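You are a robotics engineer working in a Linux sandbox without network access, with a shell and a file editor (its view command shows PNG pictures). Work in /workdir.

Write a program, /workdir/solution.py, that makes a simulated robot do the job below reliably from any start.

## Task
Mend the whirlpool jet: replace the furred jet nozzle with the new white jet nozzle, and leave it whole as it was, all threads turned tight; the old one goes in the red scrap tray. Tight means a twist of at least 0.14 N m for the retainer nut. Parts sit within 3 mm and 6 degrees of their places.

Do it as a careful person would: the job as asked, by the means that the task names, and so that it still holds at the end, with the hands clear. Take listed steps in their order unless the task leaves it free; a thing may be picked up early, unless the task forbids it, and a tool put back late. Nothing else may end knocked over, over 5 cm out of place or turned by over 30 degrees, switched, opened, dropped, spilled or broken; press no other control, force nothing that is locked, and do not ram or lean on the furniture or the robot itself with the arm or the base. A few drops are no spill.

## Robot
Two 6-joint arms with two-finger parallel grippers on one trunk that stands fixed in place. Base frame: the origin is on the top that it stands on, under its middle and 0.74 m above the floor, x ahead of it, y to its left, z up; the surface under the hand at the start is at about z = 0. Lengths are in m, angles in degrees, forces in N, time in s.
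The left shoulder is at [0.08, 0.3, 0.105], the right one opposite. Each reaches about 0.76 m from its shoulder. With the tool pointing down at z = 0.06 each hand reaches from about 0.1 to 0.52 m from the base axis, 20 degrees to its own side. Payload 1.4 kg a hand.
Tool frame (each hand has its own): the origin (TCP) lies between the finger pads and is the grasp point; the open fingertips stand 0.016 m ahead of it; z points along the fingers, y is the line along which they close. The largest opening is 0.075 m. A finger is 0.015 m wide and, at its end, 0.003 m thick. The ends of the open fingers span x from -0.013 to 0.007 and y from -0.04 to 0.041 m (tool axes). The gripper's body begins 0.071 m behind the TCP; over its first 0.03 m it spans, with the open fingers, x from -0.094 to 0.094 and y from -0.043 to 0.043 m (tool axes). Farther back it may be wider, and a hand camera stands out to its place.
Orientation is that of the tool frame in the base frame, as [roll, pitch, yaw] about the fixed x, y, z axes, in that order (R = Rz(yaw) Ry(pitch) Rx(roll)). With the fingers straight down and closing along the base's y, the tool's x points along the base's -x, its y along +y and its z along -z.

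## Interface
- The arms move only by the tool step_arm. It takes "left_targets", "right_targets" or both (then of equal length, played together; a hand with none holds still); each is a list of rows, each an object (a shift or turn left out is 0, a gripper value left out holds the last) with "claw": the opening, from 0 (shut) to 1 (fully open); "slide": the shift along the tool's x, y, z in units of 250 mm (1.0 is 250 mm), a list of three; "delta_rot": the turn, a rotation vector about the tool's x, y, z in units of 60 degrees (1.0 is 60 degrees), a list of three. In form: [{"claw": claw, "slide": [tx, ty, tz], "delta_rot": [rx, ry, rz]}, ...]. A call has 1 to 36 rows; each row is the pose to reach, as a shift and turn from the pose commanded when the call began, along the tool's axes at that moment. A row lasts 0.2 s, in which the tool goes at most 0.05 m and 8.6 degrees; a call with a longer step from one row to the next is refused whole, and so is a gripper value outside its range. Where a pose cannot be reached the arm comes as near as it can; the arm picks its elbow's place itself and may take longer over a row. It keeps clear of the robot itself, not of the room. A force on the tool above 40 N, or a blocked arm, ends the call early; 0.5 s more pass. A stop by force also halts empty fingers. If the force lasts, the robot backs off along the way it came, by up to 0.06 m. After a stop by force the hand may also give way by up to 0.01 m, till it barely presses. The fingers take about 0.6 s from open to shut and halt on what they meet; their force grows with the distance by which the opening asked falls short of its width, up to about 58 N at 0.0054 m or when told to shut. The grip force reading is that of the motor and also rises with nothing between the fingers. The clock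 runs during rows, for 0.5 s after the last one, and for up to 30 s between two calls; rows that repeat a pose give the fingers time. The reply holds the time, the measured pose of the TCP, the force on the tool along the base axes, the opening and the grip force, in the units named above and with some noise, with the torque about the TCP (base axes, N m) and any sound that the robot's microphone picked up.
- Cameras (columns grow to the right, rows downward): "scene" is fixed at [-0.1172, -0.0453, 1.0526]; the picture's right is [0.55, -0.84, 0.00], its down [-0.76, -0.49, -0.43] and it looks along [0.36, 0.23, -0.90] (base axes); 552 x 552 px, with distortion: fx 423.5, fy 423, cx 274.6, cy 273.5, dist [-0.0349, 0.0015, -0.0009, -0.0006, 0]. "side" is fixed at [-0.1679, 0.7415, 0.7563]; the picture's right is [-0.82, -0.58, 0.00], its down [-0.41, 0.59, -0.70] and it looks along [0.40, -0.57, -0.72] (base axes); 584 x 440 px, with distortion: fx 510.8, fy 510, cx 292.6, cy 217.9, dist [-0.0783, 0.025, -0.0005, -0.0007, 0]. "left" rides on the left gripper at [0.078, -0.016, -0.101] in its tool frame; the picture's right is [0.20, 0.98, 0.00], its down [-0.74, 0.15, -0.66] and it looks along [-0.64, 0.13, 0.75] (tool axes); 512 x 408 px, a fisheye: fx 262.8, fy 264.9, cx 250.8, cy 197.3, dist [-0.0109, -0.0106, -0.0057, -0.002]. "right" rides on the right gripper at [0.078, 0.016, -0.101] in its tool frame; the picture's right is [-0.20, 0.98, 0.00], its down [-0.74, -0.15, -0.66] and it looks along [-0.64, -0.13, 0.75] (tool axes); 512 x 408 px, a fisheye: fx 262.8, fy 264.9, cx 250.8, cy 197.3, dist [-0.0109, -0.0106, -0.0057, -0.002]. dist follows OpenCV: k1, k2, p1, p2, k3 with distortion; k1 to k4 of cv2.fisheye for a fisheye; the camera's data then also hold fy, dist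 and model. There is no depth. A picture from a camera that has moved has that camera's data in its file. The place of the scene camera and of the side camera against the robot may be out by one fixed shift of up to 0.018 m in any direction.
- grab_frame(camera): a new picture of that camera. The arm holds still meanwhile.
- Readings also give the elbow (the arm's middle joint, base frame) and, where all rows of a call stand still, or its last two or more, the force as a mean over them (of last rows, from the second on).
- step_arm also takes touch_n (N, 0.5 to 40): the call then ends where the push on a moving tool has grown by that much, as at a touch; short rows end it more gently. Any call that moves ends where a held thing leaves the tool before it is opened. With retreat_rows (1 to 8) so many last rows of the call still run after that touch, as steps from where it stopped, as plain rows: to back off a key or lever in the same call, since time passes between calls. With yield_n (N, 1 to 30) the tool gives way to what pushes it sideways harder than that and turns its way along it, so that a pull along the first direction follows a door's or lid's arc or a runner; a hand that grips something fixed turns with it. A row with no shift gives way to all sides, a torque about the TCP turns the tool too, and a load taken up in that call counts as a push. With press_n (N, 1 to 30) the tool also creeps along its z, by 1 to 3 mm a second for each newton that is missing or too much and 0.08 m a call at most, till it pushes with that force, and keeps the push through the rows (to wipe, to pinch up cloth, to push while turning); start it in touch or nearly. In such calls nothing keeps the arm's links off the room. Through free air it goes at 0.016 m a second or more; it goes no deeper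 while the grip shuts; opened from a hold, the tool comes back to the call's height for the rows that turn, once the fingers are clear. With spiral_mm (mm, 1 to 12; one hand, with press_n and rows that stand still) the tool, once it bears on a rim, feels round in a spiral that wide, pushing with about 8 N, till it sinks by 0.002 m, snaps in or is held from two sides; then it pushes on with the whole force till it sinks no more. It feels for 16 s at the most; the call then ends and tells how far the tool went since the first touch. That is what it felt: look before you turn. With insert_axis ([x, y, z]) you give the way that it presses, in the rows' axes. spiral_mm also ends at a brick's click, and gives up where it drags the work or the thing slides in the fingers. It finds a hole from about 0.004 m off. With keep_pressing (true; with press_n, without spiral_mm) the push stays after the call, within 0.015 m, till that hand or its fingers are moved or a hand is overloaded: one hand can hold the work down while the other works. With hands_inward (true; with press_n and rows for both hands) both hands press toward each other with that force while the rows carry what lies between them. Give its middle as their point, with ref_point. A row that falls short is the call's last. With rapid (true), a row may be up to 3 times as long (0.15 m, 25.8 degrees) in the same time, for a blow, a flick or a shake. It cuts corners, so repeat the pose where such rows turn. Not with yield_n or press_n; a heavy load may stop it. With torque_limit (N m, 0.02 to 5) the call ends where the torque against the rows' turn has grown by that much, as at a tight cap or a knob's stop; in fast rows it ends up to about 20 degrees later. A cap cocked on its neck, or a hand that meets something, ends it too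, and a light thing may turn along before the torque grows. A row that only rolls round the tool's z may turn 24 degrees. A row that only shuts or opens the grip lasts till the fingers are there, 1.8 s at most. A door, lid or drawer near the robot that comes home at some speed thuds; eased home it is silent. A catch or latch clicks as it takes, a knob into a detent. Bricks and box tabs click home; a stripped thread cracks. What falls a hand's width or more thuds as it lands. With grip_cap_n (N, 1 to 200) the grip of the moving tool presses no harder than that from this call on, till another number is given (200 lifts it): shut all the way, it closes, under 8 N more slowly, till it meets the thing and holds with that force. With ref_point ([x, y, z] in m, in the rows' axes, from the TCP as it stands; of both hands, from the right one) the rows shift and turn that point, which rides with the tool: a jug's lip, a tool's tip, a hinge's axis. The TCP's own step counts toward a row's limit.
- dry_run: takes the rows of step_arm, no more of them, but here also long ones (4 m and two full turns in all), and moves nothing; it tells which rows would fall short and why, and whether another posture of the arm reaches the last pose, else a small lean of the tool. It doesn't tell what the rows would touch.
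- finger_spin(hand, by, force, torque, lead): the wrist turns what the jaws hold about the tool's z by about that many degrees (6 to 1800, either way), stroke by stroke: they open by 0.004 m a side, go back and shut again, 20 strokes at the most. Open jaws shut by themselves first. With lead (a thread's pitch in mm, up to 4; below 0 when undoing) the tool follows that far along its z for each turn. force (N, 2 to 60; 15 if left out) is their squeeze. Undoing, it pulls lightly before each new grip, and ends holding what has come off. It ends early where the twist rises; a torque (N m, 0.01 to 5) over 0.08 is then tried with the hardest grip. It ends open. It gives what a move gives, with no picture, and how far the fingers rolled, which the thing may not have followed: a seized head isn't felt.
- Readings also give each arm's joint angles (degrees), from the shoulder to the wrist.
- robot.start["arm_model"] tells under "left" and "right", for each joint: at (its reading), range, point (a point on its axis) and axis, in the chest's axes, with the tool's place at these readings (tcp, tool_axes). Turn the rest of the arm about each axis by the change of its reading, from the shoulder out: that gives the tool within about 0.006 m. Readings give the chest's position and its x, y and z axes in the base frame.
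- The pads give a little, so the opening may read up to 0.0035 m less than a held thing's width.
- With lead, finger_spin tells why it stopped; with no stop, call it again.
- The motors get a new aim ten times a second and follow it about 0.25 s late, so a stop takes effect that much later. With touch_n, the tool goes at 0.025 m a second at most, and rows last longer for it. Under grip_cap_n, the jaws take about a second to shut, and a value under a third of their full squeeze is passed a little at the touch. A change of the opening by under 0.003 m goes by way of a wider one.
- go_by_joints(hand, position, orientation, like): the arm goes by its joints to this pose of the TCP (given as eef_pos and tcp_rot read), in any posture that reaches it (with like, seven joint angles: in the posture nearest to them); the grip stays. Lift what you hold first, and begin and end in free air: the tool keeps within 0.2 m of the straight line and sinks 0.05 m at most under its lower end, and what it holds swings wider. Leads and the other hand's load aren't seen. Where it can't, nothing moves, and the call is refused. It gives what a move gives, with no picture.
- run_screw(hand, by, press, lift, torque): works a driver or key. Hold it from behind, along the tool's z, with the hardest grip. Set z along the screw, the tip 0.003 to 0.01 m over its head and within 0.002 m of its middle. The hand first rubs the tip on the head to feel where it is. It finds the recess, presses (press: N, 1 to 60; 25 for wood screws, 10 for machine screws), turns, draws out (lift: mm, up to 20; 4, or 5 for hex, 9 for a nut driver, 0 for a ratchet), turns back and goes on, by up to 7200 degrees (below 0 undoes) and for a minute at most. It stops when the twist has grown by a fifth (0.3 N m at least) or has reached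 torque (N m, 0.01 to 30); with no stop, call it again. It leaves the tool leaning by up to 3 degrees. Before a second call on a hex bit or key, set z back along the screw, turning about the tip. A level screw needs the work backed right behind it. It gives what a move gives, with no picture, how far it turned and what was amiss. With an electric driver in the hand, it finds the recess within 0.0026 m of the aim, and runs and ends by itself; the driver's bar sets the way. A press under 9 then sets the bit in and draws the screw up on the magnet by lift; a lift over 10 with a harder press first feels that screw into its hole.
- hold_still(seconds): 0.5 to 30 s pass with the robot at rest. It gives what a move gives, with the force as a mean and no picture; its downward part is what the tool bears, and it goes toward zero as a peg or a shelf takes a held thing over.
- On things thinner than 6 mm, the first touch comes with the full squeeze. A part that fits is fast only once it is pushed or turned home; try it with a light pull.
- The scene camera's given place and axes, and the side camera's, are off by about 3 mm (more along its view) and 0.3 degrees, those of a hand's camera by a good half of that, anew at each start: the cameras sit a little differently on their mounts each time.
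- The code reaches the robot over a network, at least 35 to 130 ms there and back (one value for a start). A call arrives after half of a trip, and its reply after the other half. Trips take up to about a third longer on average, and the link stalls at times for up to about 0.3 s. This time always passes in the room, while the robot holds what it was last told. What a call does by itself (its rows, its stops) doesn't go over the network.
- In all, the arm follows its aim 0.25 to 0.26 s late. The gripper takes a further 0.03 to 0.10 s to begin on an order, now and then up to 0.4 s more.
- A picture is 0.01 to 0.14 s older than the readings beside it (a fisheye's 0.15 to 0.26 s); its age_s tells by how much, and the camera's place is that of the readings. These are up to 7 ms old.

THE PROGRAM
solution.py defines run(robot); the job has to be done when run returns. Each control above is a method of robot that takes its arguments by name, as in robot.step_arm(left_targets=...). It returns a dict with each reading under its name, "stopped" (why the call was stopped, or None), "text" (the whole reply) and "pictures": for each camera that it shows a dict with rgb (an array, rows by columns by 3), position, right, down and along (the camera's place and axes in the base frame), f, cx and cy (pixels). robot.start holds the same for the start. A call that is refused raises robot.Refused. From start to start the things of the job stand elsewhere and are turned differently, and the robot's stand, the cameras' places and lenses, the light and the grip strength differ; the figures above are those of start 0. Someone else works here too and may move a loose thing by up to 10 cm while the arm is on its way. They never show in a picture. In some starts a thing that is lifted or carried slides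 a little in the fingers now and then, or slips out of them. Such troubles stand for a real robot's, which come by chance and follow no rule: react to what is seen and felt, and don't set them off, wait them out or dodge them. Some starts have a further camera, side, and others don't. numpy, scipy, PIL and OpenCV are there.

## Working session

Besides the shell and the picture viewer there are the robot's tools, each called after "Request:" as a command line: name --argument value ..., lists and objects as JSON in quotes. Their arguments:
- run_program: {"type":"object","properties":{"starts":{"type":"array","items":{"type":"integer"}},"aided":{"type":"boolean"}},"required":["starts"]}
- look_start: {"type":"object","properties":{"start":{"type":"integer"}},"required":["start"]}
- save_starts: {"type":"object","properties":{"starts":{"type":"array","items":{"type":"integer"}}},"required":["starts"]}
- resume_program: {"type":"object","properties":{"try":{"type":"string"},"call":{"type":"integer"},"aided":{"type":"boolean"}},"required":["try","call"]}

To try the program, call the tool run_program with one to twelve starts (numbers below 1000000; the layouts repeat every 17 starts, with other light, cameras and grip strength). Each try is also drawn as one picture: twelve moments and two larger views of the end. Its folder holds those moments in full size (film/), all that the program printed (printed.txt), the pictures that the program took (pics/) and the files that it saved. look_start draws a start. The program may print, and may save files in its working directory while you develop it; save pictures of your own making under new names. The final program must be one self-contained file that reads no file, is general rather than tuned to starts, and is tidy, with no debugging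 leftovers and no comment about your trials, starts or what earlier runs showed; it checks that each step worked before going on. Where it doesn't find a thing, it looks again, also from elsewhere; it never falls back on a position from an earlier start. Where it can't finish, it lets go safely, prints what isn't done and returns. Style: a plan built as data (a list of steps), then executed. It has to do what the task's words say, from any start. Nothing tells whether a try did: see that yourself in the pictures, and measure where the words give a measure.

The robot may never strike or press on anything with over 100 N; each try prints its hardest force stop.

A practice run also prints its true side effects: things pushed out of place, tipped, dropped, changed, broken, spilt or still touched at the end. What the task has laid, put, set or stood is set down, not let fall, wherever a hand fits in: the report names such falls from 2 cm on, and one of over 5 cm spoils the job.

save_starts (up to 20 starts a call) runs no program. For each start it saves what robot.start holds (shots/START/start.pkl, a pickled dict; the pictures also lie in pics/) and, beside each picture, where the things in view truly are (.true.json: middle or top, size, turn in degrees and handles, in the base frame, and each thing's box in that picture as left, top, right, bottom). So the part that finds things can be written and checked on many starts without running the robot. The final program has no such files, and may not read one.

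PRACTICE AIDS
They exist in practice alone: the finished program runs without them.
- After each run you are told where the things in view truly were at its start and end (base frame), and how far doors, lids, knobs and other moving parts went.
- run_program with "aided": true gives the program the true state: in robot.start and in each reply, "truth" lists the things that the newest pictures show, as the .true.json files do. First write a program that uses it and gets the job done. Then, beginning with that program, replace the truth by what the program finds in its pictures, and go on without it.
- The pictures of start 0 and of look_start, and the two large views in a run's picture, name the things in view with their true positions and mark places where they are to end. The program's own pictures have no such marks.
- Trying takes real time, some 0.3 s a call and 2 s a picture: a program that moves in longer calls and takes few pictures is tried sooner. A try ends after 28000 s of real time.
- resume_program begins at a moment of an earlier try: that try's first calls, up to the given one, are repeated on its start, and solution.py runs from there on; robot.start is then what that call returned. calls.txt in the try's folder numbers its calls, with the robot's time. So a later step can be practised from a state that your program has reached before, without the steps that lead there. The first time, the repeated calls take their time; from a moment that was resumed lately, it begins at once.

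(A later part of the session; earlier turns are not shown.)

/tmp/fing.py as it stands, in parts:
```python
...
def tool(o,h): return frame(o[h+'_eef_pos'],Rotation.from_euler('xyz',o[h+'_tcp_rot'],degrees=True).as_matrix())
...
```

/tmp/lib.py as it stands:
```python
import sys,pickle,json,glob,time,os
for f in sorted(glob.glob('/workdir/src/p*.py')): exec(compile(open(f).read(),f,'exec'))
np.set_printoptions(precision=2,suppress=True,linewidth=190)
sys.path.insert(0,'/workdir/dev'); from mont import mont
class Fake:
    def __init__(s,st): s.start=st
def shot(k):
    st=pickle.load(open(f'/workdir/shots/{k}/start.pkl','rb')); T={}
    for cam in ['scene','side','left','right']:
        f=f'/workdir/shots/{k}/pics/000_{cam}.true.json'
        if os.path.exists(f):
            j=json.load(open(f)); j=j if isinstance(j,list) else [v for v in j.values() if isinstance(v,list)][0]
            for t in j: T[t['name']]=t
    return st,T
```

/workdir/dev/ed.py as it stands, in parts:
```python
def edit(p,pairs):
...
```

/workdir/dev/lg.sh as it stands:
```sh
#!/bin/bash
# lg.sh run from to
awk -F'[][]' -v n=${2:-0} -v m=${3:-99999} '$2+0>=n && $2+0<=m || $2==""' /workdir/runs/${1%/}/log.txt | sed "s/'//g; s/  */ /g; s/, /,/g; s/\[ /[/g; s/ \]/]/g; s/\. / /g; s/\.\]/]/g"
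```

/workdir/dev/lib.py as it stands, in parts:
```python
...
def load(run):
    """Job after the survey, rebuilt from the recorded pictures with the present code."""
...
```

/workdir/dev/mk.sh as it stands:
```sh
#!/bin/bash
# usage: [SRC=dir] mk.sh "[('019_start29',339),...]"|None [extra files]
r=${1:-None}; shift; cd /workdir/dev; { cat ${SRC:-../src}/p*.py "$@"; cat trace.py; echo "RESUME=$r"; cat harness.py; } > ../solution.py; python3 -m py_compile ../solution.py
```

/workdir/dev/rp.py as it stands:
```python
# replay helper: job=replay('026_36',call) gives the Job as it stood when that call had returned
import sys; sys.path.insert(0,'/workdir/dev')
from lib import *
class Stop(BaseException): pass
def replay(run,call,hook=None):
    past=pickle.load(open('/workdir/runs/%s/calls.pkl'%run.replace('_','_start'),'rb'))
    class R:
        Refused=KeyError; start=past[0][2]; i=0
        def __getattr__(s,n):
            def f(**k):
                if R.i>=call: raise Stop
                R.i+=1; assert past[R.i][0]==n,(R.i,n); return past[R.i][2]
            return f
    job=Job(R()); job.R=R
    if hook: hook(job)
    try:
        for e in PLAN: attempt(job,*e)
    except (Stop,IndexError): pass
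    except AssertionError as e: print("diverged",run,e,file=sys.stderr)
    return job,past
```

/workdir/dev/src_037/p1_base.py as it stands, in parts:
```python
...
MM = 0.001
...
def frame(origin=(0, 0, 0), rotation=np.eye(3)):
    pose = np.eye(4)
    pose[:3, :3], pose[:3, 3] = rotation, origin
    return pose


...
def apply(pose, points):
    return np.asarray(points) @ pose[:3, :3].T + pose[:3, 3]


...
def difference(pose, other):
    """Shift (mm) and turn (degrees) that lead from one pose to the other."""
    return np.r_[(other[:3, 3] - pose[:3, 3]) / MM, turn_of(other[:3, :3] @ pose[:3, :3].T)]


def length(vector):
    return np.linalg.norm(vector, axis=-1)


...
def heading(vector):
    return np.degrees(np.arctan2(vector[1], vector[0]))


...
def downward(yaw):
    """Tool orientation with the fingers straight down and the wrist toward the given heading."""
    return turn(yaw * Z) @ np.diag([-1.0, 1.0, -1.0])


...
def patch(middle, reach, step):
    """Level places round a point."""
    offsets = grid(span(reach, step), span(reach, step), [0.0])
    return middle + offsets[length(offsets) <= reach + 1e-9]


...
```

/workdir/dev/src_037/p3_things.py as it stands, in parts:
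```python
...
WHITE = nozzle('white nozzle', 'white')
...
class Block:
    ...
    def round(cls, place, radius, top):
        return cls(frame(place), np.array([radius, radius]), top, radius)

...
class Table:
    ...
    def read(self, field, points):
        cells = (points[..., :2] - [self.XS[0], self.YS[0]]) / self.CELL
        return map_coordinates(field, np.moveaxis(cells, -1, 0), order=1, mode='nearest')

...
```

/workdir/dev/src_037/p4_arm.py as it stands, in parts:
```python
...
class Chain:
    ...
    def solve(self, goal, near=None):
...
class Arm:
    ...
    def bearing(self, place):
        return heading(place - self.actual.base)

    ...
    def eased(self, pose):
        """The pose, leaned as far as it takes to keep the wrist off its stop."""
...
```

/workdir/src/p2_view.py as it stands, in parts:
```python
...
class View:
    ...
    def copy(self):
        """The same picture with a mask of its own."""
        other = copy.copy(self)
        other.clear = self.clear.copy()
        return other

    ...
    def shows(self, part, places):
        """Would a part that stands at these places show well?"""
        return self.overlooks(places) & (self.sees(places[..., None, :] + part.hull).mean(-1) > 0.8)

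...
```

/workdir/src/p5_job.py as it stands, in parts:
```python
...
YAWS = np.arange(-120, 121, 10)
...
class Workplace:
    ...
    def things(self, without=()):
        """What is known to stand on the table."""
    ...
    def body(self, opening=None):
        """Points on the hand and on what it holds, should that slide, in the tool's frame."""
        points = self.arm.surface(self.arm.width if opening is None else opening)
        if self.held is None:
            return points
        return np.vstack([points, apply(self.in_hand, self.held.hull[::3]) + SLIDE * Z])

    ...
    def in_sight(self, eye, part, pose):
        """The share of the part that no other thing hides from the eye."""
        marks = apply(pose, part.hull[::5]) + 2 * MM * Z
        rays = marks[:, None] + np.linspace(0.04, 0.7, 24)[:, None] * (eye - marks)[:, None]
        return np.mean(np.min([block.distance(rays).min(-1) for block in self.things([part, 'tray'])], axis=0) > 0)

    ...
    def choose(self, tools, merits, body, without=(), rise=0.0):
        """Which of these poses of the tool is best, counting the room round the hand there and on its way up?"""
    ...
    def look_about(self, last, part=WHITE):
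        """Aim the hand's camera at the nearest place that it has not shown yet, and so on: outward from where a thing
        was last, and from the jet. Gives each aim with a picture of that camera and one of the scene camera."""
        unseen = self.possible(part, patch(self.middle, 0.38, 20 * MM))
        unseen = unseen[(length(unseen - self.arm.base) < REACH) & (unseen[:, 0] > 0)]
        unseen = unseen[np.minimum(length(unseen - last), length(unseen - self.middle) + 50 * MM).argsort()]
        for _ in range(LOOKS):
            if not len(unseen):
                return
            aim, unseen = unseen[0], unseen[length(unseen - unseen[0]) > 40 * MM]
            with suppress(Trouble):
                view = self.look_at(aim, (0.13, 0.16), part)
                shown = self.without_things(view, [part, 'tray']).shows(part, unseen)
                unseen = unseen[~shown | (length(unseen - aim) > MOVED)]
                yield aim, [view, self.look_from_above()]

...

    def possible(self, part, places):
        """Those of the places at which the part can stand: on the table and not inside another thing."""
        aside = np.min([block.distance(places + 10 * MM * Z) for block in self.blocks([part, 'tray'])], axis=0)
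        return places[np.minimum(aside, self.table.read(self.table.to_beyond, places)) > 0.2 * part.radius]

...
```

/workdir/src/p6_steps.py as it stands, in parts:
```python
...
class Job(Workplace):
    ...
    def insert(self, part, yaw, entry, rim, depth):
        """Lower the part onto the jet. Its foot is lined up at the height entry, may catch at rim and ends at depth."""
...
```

```bash
cd /workdir && dev/mk.sh None && rm -rf dev/src_038 && cp -r src dev/src_038 && cat > /tmp/t.py <<'E'
import sys; sys.path.insert(0,'/workdir/dev')
from rp import *
job,past=replay('037_68',103)
print(job.places.keys())
job.arm.keeps_off_itself=lambda *p: True
last=np.array([0.115,0.185,0]); job.places.pop(WHITE,None)
# simulate the coverage of the search with blank pictures
tmpl=job.overview[0]
def look_at(place,heights,part=WHITE,near=None):
    arm=job.arm; near=arm.pose
    tools=[frame(place*[1,1,0]+height*Z,downward(arm.bearing(place)+yaw))@frame(back*X) for yaw in YAWS[::2] for back in (0,-30*MM,35*MM) for height in heights]
    merits=np.array([0.03*job.in_sight(apply(tool,arm.mount[:3,3]),part,frame(place))-0.05*tool[2,3]-5e-5*length(difference(tool,near)[3:])-0.05*length(tool[:2,3]-place[:2]) for tool in tools])
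    tools=[arm.eased(t) for t in tools]; t=tools[job.choose(tools,merits,job.body(0.075))]
    arm.joints=arm.actual.solve(t); v=tmpl.copy(); v.pose=t@arm.mount
    print((place*1000).round(), (t[:3,3]*1000).round(), round(heading(-t[:3,0])), v.shows(WHITE,np.array([0.057,0.161,0])))
    return v
job.look_at=look_at; job.look_from_above=lambda: None
for a in job.look_about(last): pass
E
python3 /tmp/t.py
```

```text
dict_keys([])
[110. 189.   0.] [140. 186. 130.] -6 False
[ 70. 189.   0.] [100. 187. 130.] -4 True
[170. 209.   0.] [170. 209. 130.] 0 False
[170. 249.   0.] [170. 249. 130.] 14 False
[210. 209.   0.] [210. 209. 130.] 28 False
[ 10. 209.   0.] [-20. 207. 160.] -177 True
[290. 289.   0.] [290. 289. 130.] -124 False
[170. 289.   0.] [170. 289. 160.] -28 False
[290. 249.   0.] [290. 249. 130.] -133 False
[170.  69.   0.] [170.  69. 130.] -125 True
[230. 369.   0.] [230. 369. 130.] -99 False
[290. 349.   0.] [290. 349. 130.] -109 False
[170. 349.   0.] [170. 349. 130.] -38 True
[270. 209.   0.] [270. 209. 160.] -44 False
[110. 329.   0.] [137. 342. 130.] 26 False
[90. 29.  0.] [112.   8. 130.] -43 False
[310.  89.   0.] [310.  89. 130.] -41 False
[ 70. 409.   0.] [100. 411. 130.] 4 False
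[230. 469.   0.] [255. 451. 130.] -36 False
```

```bash
cd /workdir && python3 - <<'E'
exec(open('dev/ed.py').read())
edit('src/p5_job.py',[
("self.possible(part, patch(self.middle, 0.38, 20 * MM))","self.possible(part, patch(self.middle, 0.38, 20 * MM), 30 * MM)"),
("(unseen[:, 0] > 0)]","(unseen[:, 0] > 20 * MM)]"),
("    def possible(self, part, places):\n        \"\"\"Those of the places at which the part can stand: on the table and not inside another thing.\"\"\"",
 "    def possible(self, part, places, gap=3 * MM):\n        \"\"\"Those of the places at which the part can stand: on the table and this far from the other things.\"\"\""),
("> 0.2 * part.radius]","> gap]"),
])
E
python3 /tmp/t.py
```

```text
dict_keys([])
[130. 209.   0.] [130. 209. 130.] -13 True
[190. 149.   0.] [190. 149. 130.] -10 False
[330. 289.   0.] [295. 291. 130.] -3 False
[230.  89.   0.] [230.  89. 130.] -11 False
[130.  29.   0.] [130.  29. 130.] -35 False
[130. 349.   0.] [157. 335. 130.] -28 True
[250. 409.   0.] [250. 409. 130.] -31 False
[350. 229.   0.] [322. 248. 130.] -34 False
[330. 149.   0.] [330. 149. 130.] -30 False
[270.  29.   0.] [270.  29. 130.] -32 False
[390. 369.   0.] [390. 369. 160.] -109 False
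[130. -51.   0.] [130. -51. 130.] -119 False
[190. 489.   0.] [211. 467. 130.] -45 False
[ 90. 449.   0.] [113. 428. 130.] -42 False
[350. 469.   0.] [369. 446. 160.] -51 False
[ 30. 449.   0.] [  8. 429. 130.] -139 False
[370.  69.   0.] [370.  69. 130.] -137 False
[290. -51.   0.] [290. -51. 130.] -137 False
```

```bash
cd /workdir && dev/mk.sh None && rm -rf dev/src_038 && cp -r src dev/src_038
```

```text
(no output)
```

Request:
run_program --starts '[68,76,77,78,79,80,81,82]' --aided true

```text
start 68: the program ran to its end; ended at 1259 s after 1115 calls; force stops 0; side effects: none; picture: runs/038_start68/film.png
truly, at the start (base frame, m): white jet nozzle middle [0.115, 0.183, 0.018], turned -78.0 degrees; chrome trim ring middle [0.23, 0.287, 0.073], turned -90.0 degrees; furred jet nozzle middle [0.23, 0.287, 0.083], turned -90.0 degrees; jet scrap top [0.152, 0.442, 0.004], turned -107.0 degrees; jet leaflet middle [0.507, 0.282, 0.133], turned -98.0 degrees; drain cover middle [0.36, -0.333, 0.004], turned -90.0 degrees; drain leaflet middle [0.544, -0.243, 0.133], turned -90.0 degrees; green mosaic tile middle [0.388, -0.088, 0.006], turned -88.0 degrees; white mosaic tile middle [0.308, -0.088, 0.006], turned -87.0 degrees; green mosaic tile middle [0.228, -0.088, 0.006], turned -95.0 degrees; spacer block middle [0.145, -0.203, 0.007], turned 0.0 degrees; red scrap tray middle [0.152, 0.442, 0.013], turned -107.0 degrees; blue mosaic tile middle [0.388, -0.003, 0.006], turned -92.0 degrees; blue mosaic tile middle [0.308, -0.003, 0.006], turned -86.0 degrees; spacer block middle [0.145, -0.103, 0.007], turned 0.0 degrees; white mosaic tile middle [0.228, -0.003, 0.006], turned -93.0 degrees
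truly, at the end (base frame, m): white jet nozzle middle [0.23, 0.287, 0.083], turned -68.0 degrees; retainer nut middle [0.23, 0.287, 0.074], turned 142.0 degrees; chrome trim ring middle [0.23, 0.287, 0.073], turned -78.0 degrees; furred jet nozzle middle [0.167, 0.433, 0.022], turned -105.0 degrees; jet scrap top [0.152, 0.443, 0.004], turned -107.0 degrees; drain cover middle [0.36, -0.333, 0.004], turned -90.0 degrees; drain leaflet middle [0.544, -0.243, 0.133], turned -90.0 degrees; red scrap tray middle [0.152, 0.443, 0.013], turned -107.0 degrees; green mosaic tile middle [0.388, -0.088, 0.006], turned -88.0 degrees; white mosaic tile middle [0.308, -0.088, 0.006], turned -87.0 degrees; jet leaflet middle [0.507, 0.282, 0.133], turned -98.0 degrees; green mosaic tile middle [0.228, -0.088, 0.006], turned -95.0 degrees; spacer block middle [0.145, -0.203, 0.007], turned 0.0 degrees; blue mosaic tile middle [0.388, -0.003, 0.006], turned -92.0 degrees; blue mosaic tile middle [0.308, -0.003, 0.006], turned -86.0 degrees; white mosaic tile middle [0.228, -0.003, 0.006], turned -93.0 degrees

start 76: the program ran to its end; ended at 753 s after 615 calls; force stops 0; side effects: none; picture: runs/038_start76/film.png
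truly, at the start (base frame, m): white jet nozzle middle [0.252, 0.084, 0.018], turned -63.0 degrees; chrome trim ring middle [0.23, 0.287, 0.073], turned -90.0 degrees; furred jet nozzle middle [0.23, 0.287, 0.083], turned -90.0 degrees; jet scrap top [0.225, 0.439, 0.004], turned -74.0 degrees; jet leaflet middle [0.5, 0.282, 0.133], turned -80.0 degrees; drain cover middle [0.36, -0.333, 0.004], turned -90.0 degrees; drain leaflet middle [0.544, -0.243, 0.133], turned -90.0 degrees; green mosaic tile middle [0.388, -0.088, 0.006], turned -88.0 degrees; white mosaic tile middle [0.308, -0.088, 0.006], turned -87.0 degrees; red scrap tray middle [0.225, 0.439, 0.013], turned -74.0 degrees; green mosaic tile middle [0.228, -0.088, 0.006], turned -95.0 degrees; spacer block middle [0.145, -0.203, 0.007], turned 0.0 degrees; blue mosaic tile middle [0.388, -0.003, 0.006], turned -92.0 degrees; blue mosaic tile middle [0.308, -0.003, 0.006], turned -86.0 degrees; spacer block middle [0.145, -0.103, 0.007], turned 0.0 degrees; white mosaic tile middle [0.228, -0.003, 0.006], turned -93.0 degrees
truly, at the end (base frame, m): white jet nozzle middle [0.23, 0.288, 0.083], turned -24.0 degrees; retainer nut middle [0.23, 0.287, 0.074], turned 23.0 degrees; chrome trim ring middle [0.23, 0.287, 0.073], turned -85.0 degrees; furred jet nozzle middle [0.224, 0.437, 0.022], turned -110.0 degrees; jet scrap top [0.225, 0.439, 0.004], turned -74.0 degrees; drain cover middle [0.36, -0.333, 0.004], turned -90.0 degrees; drain leaflet middle [0.544, -0.243, 0.133], turned -90.0 degrees; red scrap tray middle [0.225, 0.439, 0.013], turned -74.0 degrees; green mosaic tile middle [0.388, -0.088, 0.006], turned -88.0 degrees; white mosaic tile middle [0.308, -0.088, 0.006], turned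 -87.0 degrees; jet leaflet middle [0.5, 0.282, 0.133], turned -80.0 degrees; green mosaic tile middle [0.228, -0.088, 0.006], turned -95.0 degrees; spacer block middle [0.145, -0.203, 0.007], turned 0.0 degrees; blue mosaic tile middle [0.388, -0.003, 0.006], turned -92.0 degrees; white mosaic tile middle [0.228, -0.003, 0.006], turned -93.0 degrees; blue mosaic tile middle [0.308, -0.003, 0.006], turned -86.0 degrees

start 77: the program ran to its end; ended at 633 s after 525 calls; force stops 0; side effects: none; picture: runs/038_start77/film.png
truly, at the start (base frame, m): white jet nozzle middle [0.141, 0.162, 0.018], turned -163.0 degrees; chrome trim ring middle [0.23, 0.187, 0.073], turned -90.0 degrees; furred jet nozzle middle [0.23, 0.187, 0.083], turned -90.0 degrees; jet scrap top [0.192, 0.364, 0.004], turned -86.0 degrees; drain leaflet middle [0.544, -0.343, 0.133], turned -90.0 degrees; green mosaic tile middle [0.388, -0.188, 0.006], turned -88.0 degrees; jet leaflet middle [0.505, 0.18, 0.133], turned -84.0 degrees; white mosaic tile middle [0.308, -0.188, 0.006], turned -87.0 degrees; drain cover middle [0.36, -0.433, 0.004], turned -90.0 degrees; blue mosaic tile middle [0.388, -0.103, 0.006], turned -92.0 degrees; green mosaic tile middle [0.228, -0.188, 0.006], turned -95.0 degrees; blue mosaic tile middle [0.308, -0.103, 0.006], turned -86.0 degrees; red scrap tray middle [0.192, 0.364, 0.013], turned -86.0 degrees; white mosaic tile middle [0.228, -0.103, 0.006], turned -93.0 degrees; spacer block middle [0.145, -0.203, 0.007], turned 0.0 degrees; hair basket middle [0.15, -0.103, 0.023], turned -90.0 degrees
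truly, at the end (base frame, m): white jet nozzle middle [0.23, 0.187, 0.083], turned -48.0 degrees; retainer nut middle [0.23, 0.187, 0.074], turned -24.0 degrees; chrome trim ring middle [0.23, 0.187, 0.073], turned -90.0 degrees; furred jet nozzle middle [0.19, 0.365, 0.022], turned -83.0 degrees; jet scrap top [0.192, 0.364, 0.004], turned -86.0 degrees; drain leaflet middle [0.544, -0.343, 0.133], turned -90.0 degrees; green mosaic tile middle [0.388, -0.188, 0.006], turned -88.0 degrees; white mosaic tile middle [0.308, -0.188, 0.006], turned -87.0 degrees; drain cover middle [0.36, -0.433, 0.004], turned -90.0 degrees; blue mosaic tile middle [0.388, -0.103, 0.006], turned -92.0 degrees; red scrap tray middle [0.192, 0.364, 0.013], turned -86.0 degrees; green mosaic tile middle [0.228, -0.188, 0.006], turned -95.0 degrees; blue mosaic tile middle [0.308, -0.103, 0.006], turned -86.0 degrees; spacer block middle [0.145, -0.303, 0.007], turned 0.0 degrees; jet leaflet middle [0.505, 0.18, 0.133], turned -84.0 degrees; white mosaic tile middle [0.228, -0.103, 0.006], turned -93.0 degrees

start 78: the program ran to its end; ended at 624 s after 530 calls; force stops 0; side effects: none; picture: runs/038_start78/film.png
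truly, at the start (base frame, m): white jet nozzle middle [0.193, 0.018, 0.018], turned -137.0 degrees; chrome trim ring middle [0.28, 0.137, 0.073], turned -90.0 degrees; furred jet nozzle middle [0.28, 0.137, 0.083], turned -90.0 degrees; jet scrap top [0.241, 0.311, 0.004], turned -95.0 degrees; white mosaic tile middle [0.358, -0.238, 0.006], turned -87.0 degrees; green mosaic tile middle [0.438, -0.238, 0.006], turned -88.0 degrees; green mosaic tile middle [0.278, -0.238, 0.006], turned -95.0 degrees; red scrap tray middle [0.241, 0.311, 0.013], turned -95.0 degrees; blue mosaic tile middle [0.358, -0.153, 0.006], turned -86.0 degrees; blue mosaic tile middle [0.438, -0.153, 0.006], turned -92.0 degrees; drain leaflet middle [0.594, -0.393, 0.133], turned -90.0 degrees; white mosaic tile middle [0.278, -0.153, 0.006], turned -93.0 degrees; jet leaflet middle [0.557, 0.129, 0.133], turned -99.0 degrees; drain cover middle [0.41, -0.483, 0.004], turned -90.0 degrees; spacer block middle [0.195, -0.253, 0.007], turned 0.0 degrees; spacer block middle [0.195, -0.353, 0.007], turned 0.0 degrees
truly, at the end (base frame, m): white jet nozzle middle [0.28, 0.137, 0.083], turned -110.0 degrees; retainer nut middle [0.28, 0.137, 0.074], turned -19.0 degrees; chrome trim ring middle [0.28, 0.137, 0.073], turned -87.0 degrees; furred jet nozzle middle [0.24, 0.312, 0.022], turned -64.0 degrees; jet scrap top [0.241, 0.311, 0.004], turned -95.0 degrees; white mosaic tile middle [0.358, -0.238, 0.006], turned -87.0 degrees; green mosaic tile middle [0.438, -0.238, 0.006], turned -88.0 degrees; green mosaic tile middle [0.278, -0.238, 0.006], turned -95.0 degrees; blue mosaic tile middle [0.358, -0.153, 0.006], turned -86.0 degrees; blue mosaic tile middle [0.438, -0.153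, 0.006], turned -92.0 degrees; drain leaflet middle [0.594, -0.393, 0.133], turned -90.0 degrees; white mosaic tile middle [0.278, -0.153, 0.006], turned -93.0 degrees; drain cover middle [0.41, -0.483, 0.004], turned -90.0 degrees; red scrap tray middle [0.241, 0.311, 0.013], turned -95.0 degrees; spacer block middle [0.195, -0.253, 0.007], turned 0.0 degrees; spacer block middle [0.195, -0.353, 0.007], turned 0.0 degrees

start 79: the program ran to its end; ended at 598 s after 473 calls; force stops 0; side effects: none; picture: runs/038_start79/film.png
truly, at the start (base frame, m): white jet nozzle middle [0.165, 0.381, 0.018], turned -139.0 degrees; retainer nut middle [0.28, 0.337, 0.074], turned -90.0 degrees; chrome trim ring middle [0.28, 0.337, 0.073], turned -90.0 degrees; furred jet nozzle middle [0.28, 0.337, 0.083], turned -90.0 degrees; jet scrap top [0.2, 0.5, 0.004], turned -79.0 degrees; drain cover middle [0.41, -0.283, 0.004], turned -90.0 degrees; jet leaflet middle [0.582, 0.311, 0.133], turned -86.0 degrees; drain leaflet middle [0.594, -0.193, 0.133], turned -90.0 degrees; spacer block middle [0.195, -0.153, 0.007], turned 0.0 degrees; blue mosaic tile middle [0.358, 0.047, 0.006], turned -86.0 degrees; blue mosaic tile middle [0.438, 0.047, 0.006], turned -92.0 degrees; green mosaic tile middle [0.438, -0.038, 0.006], turned -88.0 degrees; white mosaic tile middle [0.358, -0.038, 0.006], turned -87.0 degrees; white mosaic tile middle [0.278, 0.047, 0.006], turned -93.0 degrees; red scrap tray middle [0.2, 0.5, 0.013], turned -79.0 degrees; green mosaic tile middle [0.278, -0.038, 0.006], turned -95.0 degrees
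truly, at the end (base frame, m): white jet nozzle middle [0.28, 0.337, 0.083], turned 161.0 degrees; retainer nut middle [0.28, 0.337, 0.074], turned -67.0 degrees; chrome trim ring middle [0.28, 0.337, 0.073], turned -90.0 degrees; furred jet nozzle middle [0.18, 0.49, 0.022], turned -152.0 degrees; jet scrap top [0.2, 0.5, 0.004], turned -79.0 degrees; drain cover middle [0.41, -0.283, 0.004], turned -90.0 degrees; drain leaflet middle [0.594, -0.193, 0.133], turned -90.0 degrees; red scrap tray middle [0.2, 0.5, 0.013], turned -79.0 degrees; spacer block middle [0.195, -0.153, 0.007], turned 0.0 degrees; green mosaic tile middle [0.438, -0.038, 0.006], turned -88.0 degrees; white mosaic tile middle [0.358, -0.038, 0.006], turned -87.0 degrees; jet leaflet middle [0.582, 0.311, 0.133], turned -86.0 degrees; green mosaic tile middle [0.278, -0.038, 0.006], turned -95.0 degrees; white mosaic tile middle [0.278, 0.047, 0.006], turned -93.0 degrees; hair basket middle [0.2, 0.047, 0.023], turned -90.0 degrees; spacer block middle [0.195, -0.053, 0.007], turned 0.0 degrees

start 80: the program ran to its end; ended at 44 s after 59 calls; force stops 0; side effects: none; picture: runs/038_start80/film.png
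truly, at the start (base frame, m): white jet nozzle middle [0.194, -0.006, 0.018], turned 42.0 degrees; retainer nut middle [0.23, 0.187, 0.074], turned -90.0 degrees; chrome trim ring middle [0.23, 0.187, 0.073], turned -90.0 degrees; furred jet nozzle middle [0.23, 0.187, 0.083], turned -90.0 degrees; jet scrap top [0.24, 0.34, 0.004], turned -101.0 degrees; red scrap tray middle [0.24, 0.34, 0.013], turned -101.0 degrees; drain leaflet middle [0.544, -0.343, 0.133], turned -90.0 degrees; green mosaic tile middle [0.388, -0.188, 0.006], turned -88.0 degrees; white mosaic tile middle [0.308, -0.188, 0.006], turned -87.0 degrees; drain cover middle [0.36, -0.433, 0.004], turned -90.0 degrees; jet leaflet middle [0.492, 0.183, 0.133], turned -83.0 degrees; blue mosaic tile middle [0.388, -0.103, 0.006], turned -92.0 degrees; green mosaic tile middle [0.228, -0.188, 0.006], turned -95.0 degrees; blue mosaic tile middle [0.308, -0.103, 0.006], turned -86.0 degrees; spacer block middle [0.145, -0.303, 0.007], turned 0.0 degrees; white mosaic tile middle [0.228, -0.103, 0.006], turned -93.0 degrees
truly, at the end (base frame, m): white jet nozzle middle [0.194, -0.006, 0.018], turned 42.0 degrees; retainer nut middle [0.23, 0.187, 0.074], turned -90.0 degrees; chrome trim ring middle [0.23, 0.187, 0.073], turned -90.0 degrees; furred jet nozzle middle [0.23, 0.187, 0.083], turned -90.0 degrees; jet scrap top [0.24, 0.34, 0.004], turned -101.0 degrees; drain leaflet middle [0.544, -0.343, 0.133], turned -90.0 degrees; green mosaic tile middle [0.388, -0.188, 0.006], turned -88.0 degrees; red scrap tray middle [0.24, 0.34, 0.013], turned -101.0 degrees; white mosaic tile middle [0.308, -0.188, 0.006], turned -87.0 degrees; drain cover middle [0.36, -0.433, 0.004], turned -90.0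 degrees; jet leaflet middle [0.492, 0.183, 0.133], turned -83.0 degrees; blue mosaic tile middle [0.388, -0.103, 0.006], turned -92.0 degrees; green mosaic tile middle [0.228, -0.188, 0.006], turned -95.0 degrees; blue mosaic tile middle [0.308, -0.103, 0.006], turned -86.0 degrees; spacer block middle [0.145, -0.303, 0.007], turned 0.0 degrees; white mosaic tile middle [0.228, -0.103, 0.006], turned -93.0 degrees

start 81: the program ran to its end; ended at 832 s after 689 calls; force stops 0; side effects: none; picture: runs/038_start81/film.png
truly, at the start (base frame, m): white jet nozzle middle [0.145, 0.164, 0.018], turned -60.0 degrees; retainer nut middle [0.23, 0.287, 0.074], turned -90.0 degrees; chrome trim ring middle [0.23, 0.287, 0.073], turned -90.0 degrees; furred jet nozzle middle [0.23, 0.287, 0.083], turned -90.0 degrees; jet scrap top [0.171, 0.446, 0.004], turned -97.0 degrees; drain cover middle [0.36, -0.333, 0.004], turned -90.0 degrees; drain leaflet middle [0.544, -0.243, 0.133], turned -90.0 degrees; jet leaflet middle [0.468, 0.277, 0.133], turned -92.0 degrees; red scrap tray middle [0.171, 0.446, 0.013], turned -97.0 degrees; green mosaic tile middle [0.388, -0.088, 0.006], turned -88.0 degrees; white mosaic tile middle [0.308, -0.088, 0.006], turned -87.0 degrees; green mosaic tile middle [0.228, -0.088, 0.006], turned -95.0 degrees; spacer block middle [0.145, -0.203, 0.007], turned 0.0 degrees; blue mosaic tile middle [0.388, -0.003, 0.006], turned -92.0 degrees; blue mosaic tile middle [0.308, -0.003, 0.006], turned -86.0 degrees; white mosaic tile middle [0.228, -0.003, 0.006], turned -93.0 degrees
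truly, at the end (base frame, m): white jet nozzle middle [0.23, 0.287, 0.083], turned -17.0 degrees; retainer nut middle [0.23, 0.287, 0.074], turned -162.0 degrees; chrome trim ring middle [0.23, 0.287, 0.073], turned -88.0 degrees; furred jet nozzle middle [0.19, 0.44, 0.022], turned -117.0 degrees; jet scrap top [0.171, 0.446, 0.004], turned -97.0 degrees; drain cover middle [0.36, -0.333, 0.004], turned -90.0 degrees; drain leaflet middle [0.544, -0.243, 0.133], turned -90.0 degrees; red scrap tray middle [0.171, 0.446, 0.013], turned -97.0 degrees; green mosaic tile middle [0.388, -0.088, 0.006], turned -88.0 degrees; jet leaflet middle [0.468, 0.277, 0.133], turned -92.0 degrees; white mosaic tile middle [0.308, -0.088, 0.006], turned -87.0 degrees; green mosaic tile middle [0.228, -0.088, 0.006], turned -95.0 degrees; spacer block middle [0.145, -0.203, 0.007], turned 0.0 degrees; blue mosaic tile middle [0.388, -0.003, 0.006], turned -92.0 degrees; blue mosaic tile middle [0.308, -0.003, 0.006], turned -86.0 degrees; white mosaic tile middle [0.228, -0.003, 0.006], turned -93.0 degrees

start 82: the program ran to its end; ended at 648 s after 525 calls; force stops 0; side effects: none; picture: runs/038_start82/film.png
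truly, at the start (base frame, m): white jet nozzle middle [0.149, 0.02, 0.018], turned 107.0 degrees; retainer nut middle [0.28, 0.137, 0.074], turned -90.0 degrees; chrome trim ring middle [0.28, 0.137, 0.073], turned -90.0 degrees; furred jet nozzle middle [0.28, 0.137, 0.083], turned -90.0 degrees; jet scrap top [0.243, 0.308, 0.004], turned -78.0 degrees; white mosaic tile middle [0.358, -0.238, 0.006], turned -87.0 degrees; green mosaic tile middle [0.438, -0.238, 0.006], turned -88.0 degrees; green mosaic tile middle [0.278, -0.238, 0.006], turned -95.0 degrees; blue mosaic tile middle [0.358, -0.153, 0.006], turned -86.0 degrees; red scrap tray middle [0.243, 0.308, 0.013], turned -78.0 degrees; blue mosaic tile middle [0.438, -0.153, 0.006], turned -92.0 degrees; drain leaflet middle [0.594, -0.393, 0.133], turned -90.0 degrees; white mosaic tile middle [0.278, -0.153, 0.006], turned -93.0 degrees; drain cover middle [0.41, -0.483, 0.004], turned -90.0 degrees; jet leaflet middle [0.526, 0.098, 0.133], turned -89.0 degrees; spacer block middle [0.195, -0.253, 0.007], turned 0.0 degrees
truly, at the end (base frame, m): white jet nozzle middle [0.28, 0.137, 0.083], turned 143.0 degrees; retainer nut middle [0.28, 0.137, 0.074], turned 147.0 degrees; chrome trim ring middle [0.28, 0.137, 0.073], turned -100.0 degrees; furred jet nozzle middle [0.245, 0.304, 0.022], turned -50.0 degrees; jet scrap top [0.243, 0.308, 0.004], turned -78.0 degrees; white mosaic tile middle [0.358, -0.238, 0.006], turned -87.0 degrees; green mosaic tile middle [0.438, -0.238, 0.006], turned -88.0 degrees; green mosaic tile middle [0.278, -0.238, 0.006], turned -95.0 degrees; blue mosaic tile middle [0.358, -0.153, 0.006], turned -86.0 degrees; blue mosaic tile middle [0.438, -0.153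, 0.006], turned -92.0 degrees; drain leaflet middle [0.594, -0.393, 0.133], turned -90.0 degrees; white mosaic tile middle [0.278, -0.153, 0.006], turned -93.0 degrees; drain cover middle [0.41, -0.483, 0.004], turned -90.0 degrees; red scrap tray middle [0.243, 0.308, 0.013], turned -78.0 degrees; spacer block middle [0.195, -0.253, 0.007], turned 0.0 degrees; spacer block middle [0.195, -0.353, 0.007], turned 0.0 degrees
```

```bash
cd /workdir && python3 dev/ev.py 038; dev/lg.sh 038_start80 0 70 | cut -c1-220
```

```text
## 038_start68 calls 1116 t1259 lower 1 -1 0 -3 -2 -0 24 27 26 25 1 -0 24 26 25 24 0 25 -3 | N moved@517
     [227] ['stopped in row 16 (left hand): the held thing left the tool; the commanded pose is now the measured one']
     [227] unscrew the retainer nut: the retainer nut slipped out of the fingers
     [247] ['stopped in row 16 (left hand): the held thing left the tool; the commanded pose is now the measured one']
     [247] unscrew the retainer nut: the retainer nut slipped out of the fingers
     [265] ['stopped in row 16 (left hand): the held thing left the tool; the commanded pose is now the measured one']
     [265] unscrew the retainer nut: the retainer nut slipped out of the fingers
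     [517] ['stopped in row 1 (left hand): the held thing left the tool; the commanded pose is now the measured one']
     [517] screw the retainer nut on tight: the retainer nut slipped out of the fingers
     [832] snap the trim ring on: the trim ring does not go into its place
     [1026] snap the trim ring on: the trim ring does not go into its place
## 038_start76 calls 616 t752 lower -0 4 -1 -1 -0 23 18 27 22 26 -1 | N moved@316
     [347] ['stopped in row 8 (left hand): the held thing left the tool; the commanded pose is now the measured one']
     [347] screw the retainer nut on tight: the retainer nut slipped out of the fingers
## 038_start77 calls 526 t633 lower 3 2 -1 -1 1 -3 | 
## 038_start78 calls 531 t624 lower 2 3 -3 -1 -0 -2 | 
## 038_start79 calls 474 t598 lower -0 -0 0 -1 0 -3 | 
## 038_start80 calls 60 t44 lower  | 
     [6] ['left hand out of reach, approached as far as the arm can: row 7 (row 7: joint 4 at its end (1 is at the shoulder); short by 0.01 m and 1.0 degrees)'
     [6] find the jet: the arm cannot reach there
     [38] find the jet: the arm cannot reach there
     [46] find the jet: the arm cannot reach there
     [54] find the jet: the arm cannot reach there
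     [59] not done: find the jet; survey the bench; find the scrap tray; find the white nozzle; pull the trim ring off; put the trim ring aside; unscrew th
## 038_start81 calls 690 t832 lower 0 1 -1 -2 14 6 5 -2 25 24 24 -3 | 
## 038_start82 calls 526 t648 lower 1 3 -4 -2 4 0 -4 | 
[0] ===== find the jet
[4] mv t3 n6 <[315.6 293.6 166.6] z[2.4 -0.8] y-180> lag [-0.1 0.6 -0.6 2.5 0.1 -0] F [-6 0.1 -5.4] Tz -0.04 w 75.2 
[6] mv t5 n11 <[206.3 189.2 171.5] z[1.8 -2] y-168> lag [2.5 -2 2.5 0.1 1.5 -0.3] F [4.5 -1.1 2.3] Tz -0.08 w 75.2 [left hand out of reach,approached as far as the arm can: row 7 (row 7: joint 4 at its end (1 is at the s
[6] find the jet: the arm cannot reach there
[7] mv t6 n2 <[206.2 188.8 171.3] z[1.7 -1.9] y-167> lag [-0 -0.1 -0 -0.1 -0 -0.7] F [3.7 -1.1 3.3] Tz -0.05 w 75.2 
[9] mv t7 n5 <[200.7 189.7 170.4] z[1.8 -1.8] y-167> lag [-0.4 -0 0 -0.8 -0.1 -1.2] F [5.1 -0.6 3] Tz -0.07 w 75.2 
[9] ===== find the jet
[12] mv t11 n12 <[207.5 174.6 168.6] z[1.3 -1] y140> lag [-0.2 0 -0.7 -0 0.5 -1] F [-2.6 4.2 -5.4] Tz -0.07 w 75.2 
[14] mv t13 n5 <[201.3 179.4 160.6] z[-0.5 0.2] y141> lag [-0.3 1.2 0.5 -1 0.2 -0.7] F [0.5 -0.1 2.6] Tz -0.10 w 75.2 
[18] mv t16 n11 <[302.8 301.8 160.2] z[0.5 0.1] y-179> lag [0.8 1.9 -2.1 0 -1.5 0.7] F [-6.6 -0.3 -5.3] Tz -0.06 w 75.2 
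[20] mv t18 n6 <[301.7 296.1 119.8] z[-0.7 0.1] y-179> lag [0.1 1.1 0.7 -1.2 -1.6 0.2] F [0.4 1.2 2.6] Tz -0.05 w 75.2 
[23] mv t20 n6 <[398.2 -294 159.3] z[3.4 0.7] y180> lag [-0.1 -0.9 -0.9 0.5 -0 -0] F [-0.9 -0.1 -3.2] Tz 0.03 w 74.9 
[25] mv t24 n13 <[206.2 -179.8 161.4] z[0.1 0.1] y-140> lag [0.6 -0.6 1 -0.6 0.6 0.1] F [3.6 2.4 3.1] Tz -0.05 w 74.9 
[29] mv t27 n13 <[392.3 -298.3 162.2] z[3.5 0.7] y178> lag [0.6 2 -2.4 0.5 -0.6 -0.1] F [-8 0.3 -5] Tz -0.01 w 74.9 
[31] mv t29 n6 <[403.2 -295.5 123.4] z[-0.3 0.7] y-180> lag [0.3 -0.2 2 -0.2 -0 0.2] F [0.2 -0.3 1.9] Tz -0.09 w 74.9 
[35] mv t32 n6 <[311 296.1 165.4] z[1.9 0.3] y-180> lag [-0.2 0.5 -0.8 2.3 -0.5 -0] F [-6.6 1.5 -5.3] Tz -0.04 w 75.2 
[38] find the jet: the arm cannot reach there
[39] mv t33 n2 <[311.1 296.3 165.9] z[2 0.7] y-180> lag [-0.3 0 -0 -0 -0.6 -0.1] F [-1.7 1 -1] Tz -0.06 w 75.2 
[41] mv t35 n5 <[311.1 296 166.1] z[2 1.1] y-180> lag [-0.4 -0 -0 -0.1 -0.6 -0.2] F [0.1 1.2 -0.9] Tz -0.08 w 75.2 
[41] ===== find the jet
[46] find the jet: the arm cannot reach there
[47] mv t37 n2 <[311.1 295.7 166.2] z[2 1.5] y180> lag [-0.4 -0 -0.1 -0 -0.6 -0.1] F [-1.4 1.7 -2.2] Tz -0.08 w 75.2 
[49] mv t39 n5 <[311.1 295.7 166.1] z[2.1 1.9] y179> lag [-0.3 0.1 -0.2 0.1 -0.6 -0.2] F [-1.7 1.3 -2.9] Tz -0.03 w 75.2 
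[49] ===== find the jet
[54] find the jet: the arm cannot reach there
[55] mv t41 n2 <[311.2 295.8 166.5] z[2.1 2.2] y179> lag [-0.2 -0 0 -0.1 -0.5 -0.1] F [-0.5 2.4 -2] Tz -0.06 w 75.2 
[57] mv t42 n5 <[311.2 295.8 166.5] z[2.1 2.3] y179> lag [-0.1 -0 -0.1 -0 -0.3 -0.2] F [0.2 1.3 -1.2] Tz -0.04 w 75.2 
[59] mv t44 n5 <[311 295.2 166.7] z[2.1 2.6] y179> lag [-0.4 0 -0.1 -0 -0.5 -0.1] F [2 1.2 -0.4] Tz -0.06 w 75.2 
[59] not done: find the jet; survey the bench; find the scrap tray; find the white nozzle; pull the trim ring off; put the trim ring aside; unscrew the retainer nut; put the retainer nut aside; take the furred nozzle out
```

View /workdir/runs/038_start80/film.png

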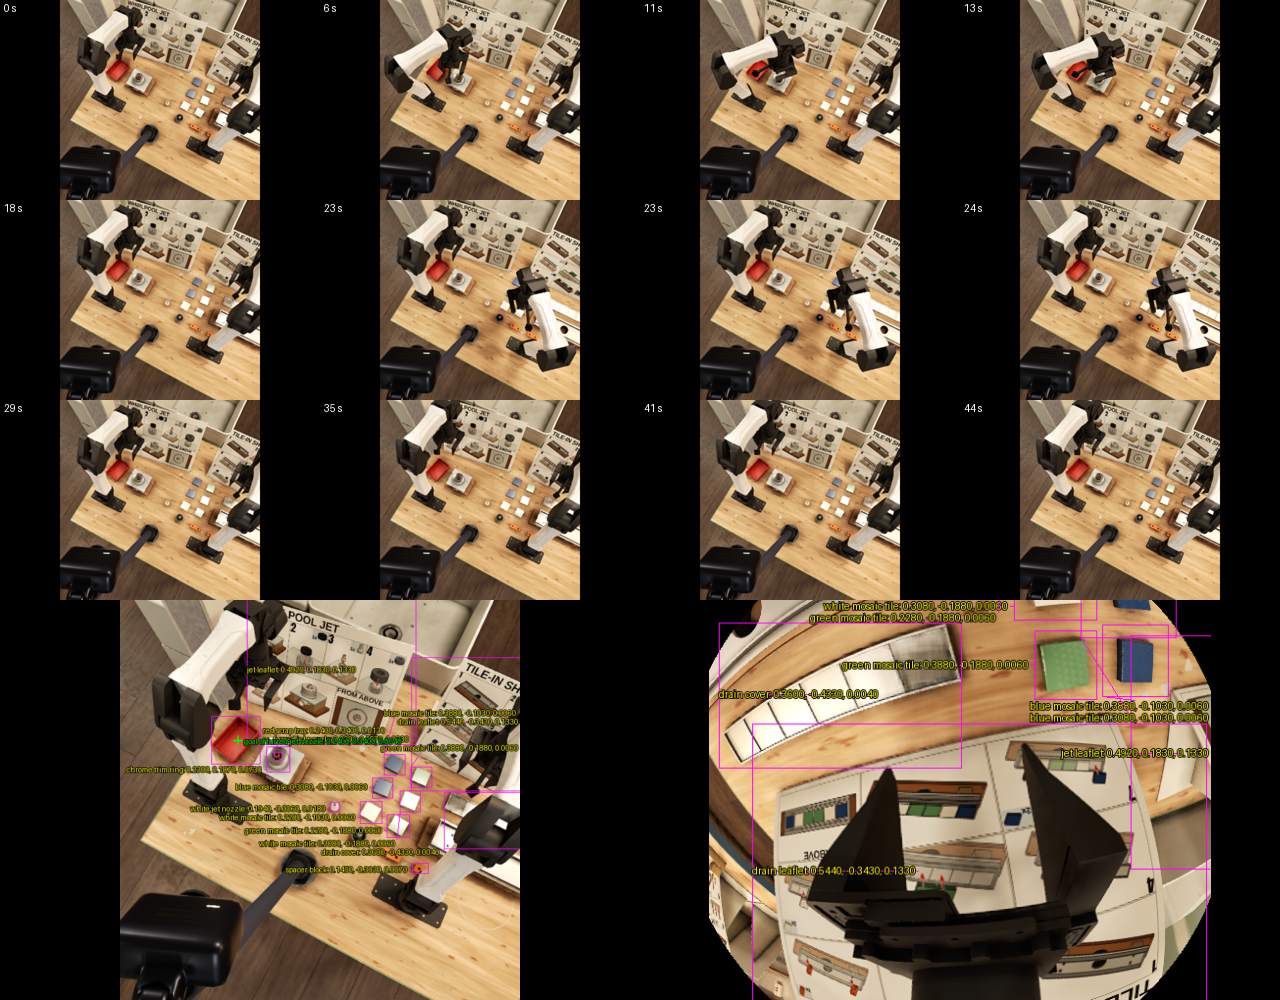

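```bash
cd /workdir && cat > /tmp/t.py <<'E'
import sys; sys.path.insert(0,'/workdir/dev')
from rp import *
past=pickle.load(open('/workdir/runs/038_start80/calls.pkl','rb'))
st=past[0][2]; print(st['arm_model']['left']['range'], st['left_joint angles'])
for i,(n,k,o) in enumerate(past[:50]):
    if i==0: continue
    if n=='step_arm':
        h='left' if 'left_targets' in k else 'right'
        print(i,n,h,len(k[h+'_targets']),o[h+'_joint angles'],o[h+'_eef_pos'],[l for l in o['text'].split('\n') if 'reach' in l])
    elif n=='dry_run': print(i,n,len(list(k.values())[0]),o['text'][:200])
E
python3 /tmp/t.py
```

```text
[[-148.0, 173.0], [-88.0, 118.0], [0.0, 0.0], [2.0, 175.0], [-88.0, 88.0], [2.0, 178.0], [-118.0, 118.0]] [0.6, 3.8, 0.0, 102.1, 74.0, 89.3, 0.9]
1 dry_run 22 every row is in reach
2 dry_run 10 every row is in reach
3 dry_run 3 every row is in reach
4 step_arm left 6 [0.8, 4.5, 0.0, 90.1, 83.0, 89.2, 0.9] [0.3156, 0.2936, 0.1666] []
5 dry_run 8 every row is in reach
6 step_arm left 11 [27.6, -13.7, 0.0, 105.8, 85.4, 89.1, 39.4] [0.2063, 0.1892, 0.1715] ['left hand out of reach, approached as far as the arm can: row 7 (row 7: joint 4 at its end (1 is at the shoulder); short by 0.01 m and 1.0 degrees)']
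7 step_arm left 2 [27.6, -13.7, 0.0, 105.9, 85.4, 89.2, 40.1] [0.2062, 0.1888, 0.1713] []
8 dry_run 2 every row is in reach
9 step_arm left 5 [28.0, -15.0, 0.0, 107.0, 85.5, 89.2, 41.3] [0.2007, 0.1897, 0.1704] []
10 dry_run 10 every row is in reach
11 dry_run 9 every row is in reach
12 step_arm left 13 [40.4, -8.2, 0.0, 102.0, 84.6, 90.2, 0.4] [0.2075, 0.1746, 0.1686] []
13 dry_run 2 every row is in reach
14 step_arm left 5 [40.1, -8.3, 0.0, 104.3, 84.5, 89.9, 1.1] [0.2013, 0.1794, 0.1606] []
16 dry_run 10 every row is in reach
17 dry_run 8 every row is in reach
18 step_arm left 11 [-0.4, 3.2, 0.0, 93.2, 83.2, 90.1, 0.3] [0.3028, 0.3018, 0.1602] []
19 dry_run 3 every row is in reach
20 step_arm left 6 [0.8, 3.6, 0.0, 102.2, 74.9, 90.1, 1.3] [0.3017, 0.2961, 0.1198] []
21 dry_run 10 every row is in reach
22 dry_run 3 every row is in reach
23 step_arm right 6 [0.6, 22.5, 0.0, 69.2, 84.9, 89.3, 0.7] [0.3982, -0.294, 0.1593] []
24 dry_run 10 every row is in reach
25 step_arm right 13 [39.6, -8.0, 0.0, 103.7, 84.3, 90.0, -0.6] [0.2062, -0.1798, 0.1614] []
27 dry_run 10 every row is in reach
28 dry_run 10 every row is in reach
29 step_arm right 13 [-0.2, 21.1, 0.0, 70.4, 84.9, 89.3, 1.5] [0.3923, -0.2983, 0.1622] []
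30 dry_run 3 every row is in reach
31 step_arm right 6 [0.4, 26.4, 0.0, 72.4, 81.5, 89.3, -0.1] [0.4032, -0.2955, 0.1234] []
32 dry_run 22 every row is in reach
33 dry_run 10 every row is in reach
34 dry_run 3 every row is in reach
35 step_arm left 6 [0.9, 3.8, 0.0, 91.1, 83.1, 90.4, 1.3] [0.311, 0.2961, 0.1654] []
36 dry_run 8 left hand would fall short: row 6, 7, 8 (row 6: joint 4 at its end (1 is at the shoulder); short by 0.011 m and 1.0 degrees; no clear posture reaches the last pose from here; it does with the tool tur
37 dry_run 29 left hand would fall short: row 21, 22, 23, 24, 25, 26, 27, 28, 29 (row 21: joint 4 at its end (1 is at the shoulder); short by 0.006 m and 0.0 degrees; no clear posture reaches the last pose from her
38 dry_run 29 left hand would fall short: row 25, 26, 27, 28, 29 (row 25: joint 4 at its end (1 is at the shoulder); short by 0.006 m and 0.0 degrees; no clear posture reaches the last pose from here; it does with 
39 step_arm left 2 [1.1, 3.8, 0.0, 91.0, 83.2, 90.8, 1.3] [0.3111, 0.2963, 0.1659] []
40 dry_run 2 every row is in reach
41 step_arm left 5 [1.4, 3.8, 0.0, 91.0, 83.2, 91.1, 1.4] [0.3111, 0.296, 0.1661] []
42 dry_run 22 every row is in reach
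43 dry_run 10 every row is in reach
44 dry_run 8 left hand would fall short: row 6, 7, 8 (row 6: joint 4 at its end (1 is at the shoulder); short by 0.011 m and 1.0 degrees; no clear posture reaches the last pose from here; it does with the tool tur
45 dry_run 29 left hand would fall short: row 21, 22, 23, 24, 25, 26, 27, 28, 29 (row 21: joint 4 at its end (1 is at the shoulder); short by 0.006 m and 0.0 degrees; no clear posture reaches the last pose from her
46 dry_run 29 left hand would fall short: row 25, 26, 27, 28, 29 (row 25: joint 4 at its end (1 is at the shoulder); short by 0.006 m and 0.0 degrees; no clear posture reaches the last pose from here; it does with 
47 step_arm left 2 [1.7, 3.8, 0.0, 91.0, 83.2, 91.5, 1.4] [0.3111, 0.2957, 0.1662] []
48 dry_run 2 every row is in reach
49 step_arm left 5 [2.0, 3.8, 0.0, 91.0, 83.2, 91.9, 1.4] [0.3111, 0.2957, 0.1661] []
```

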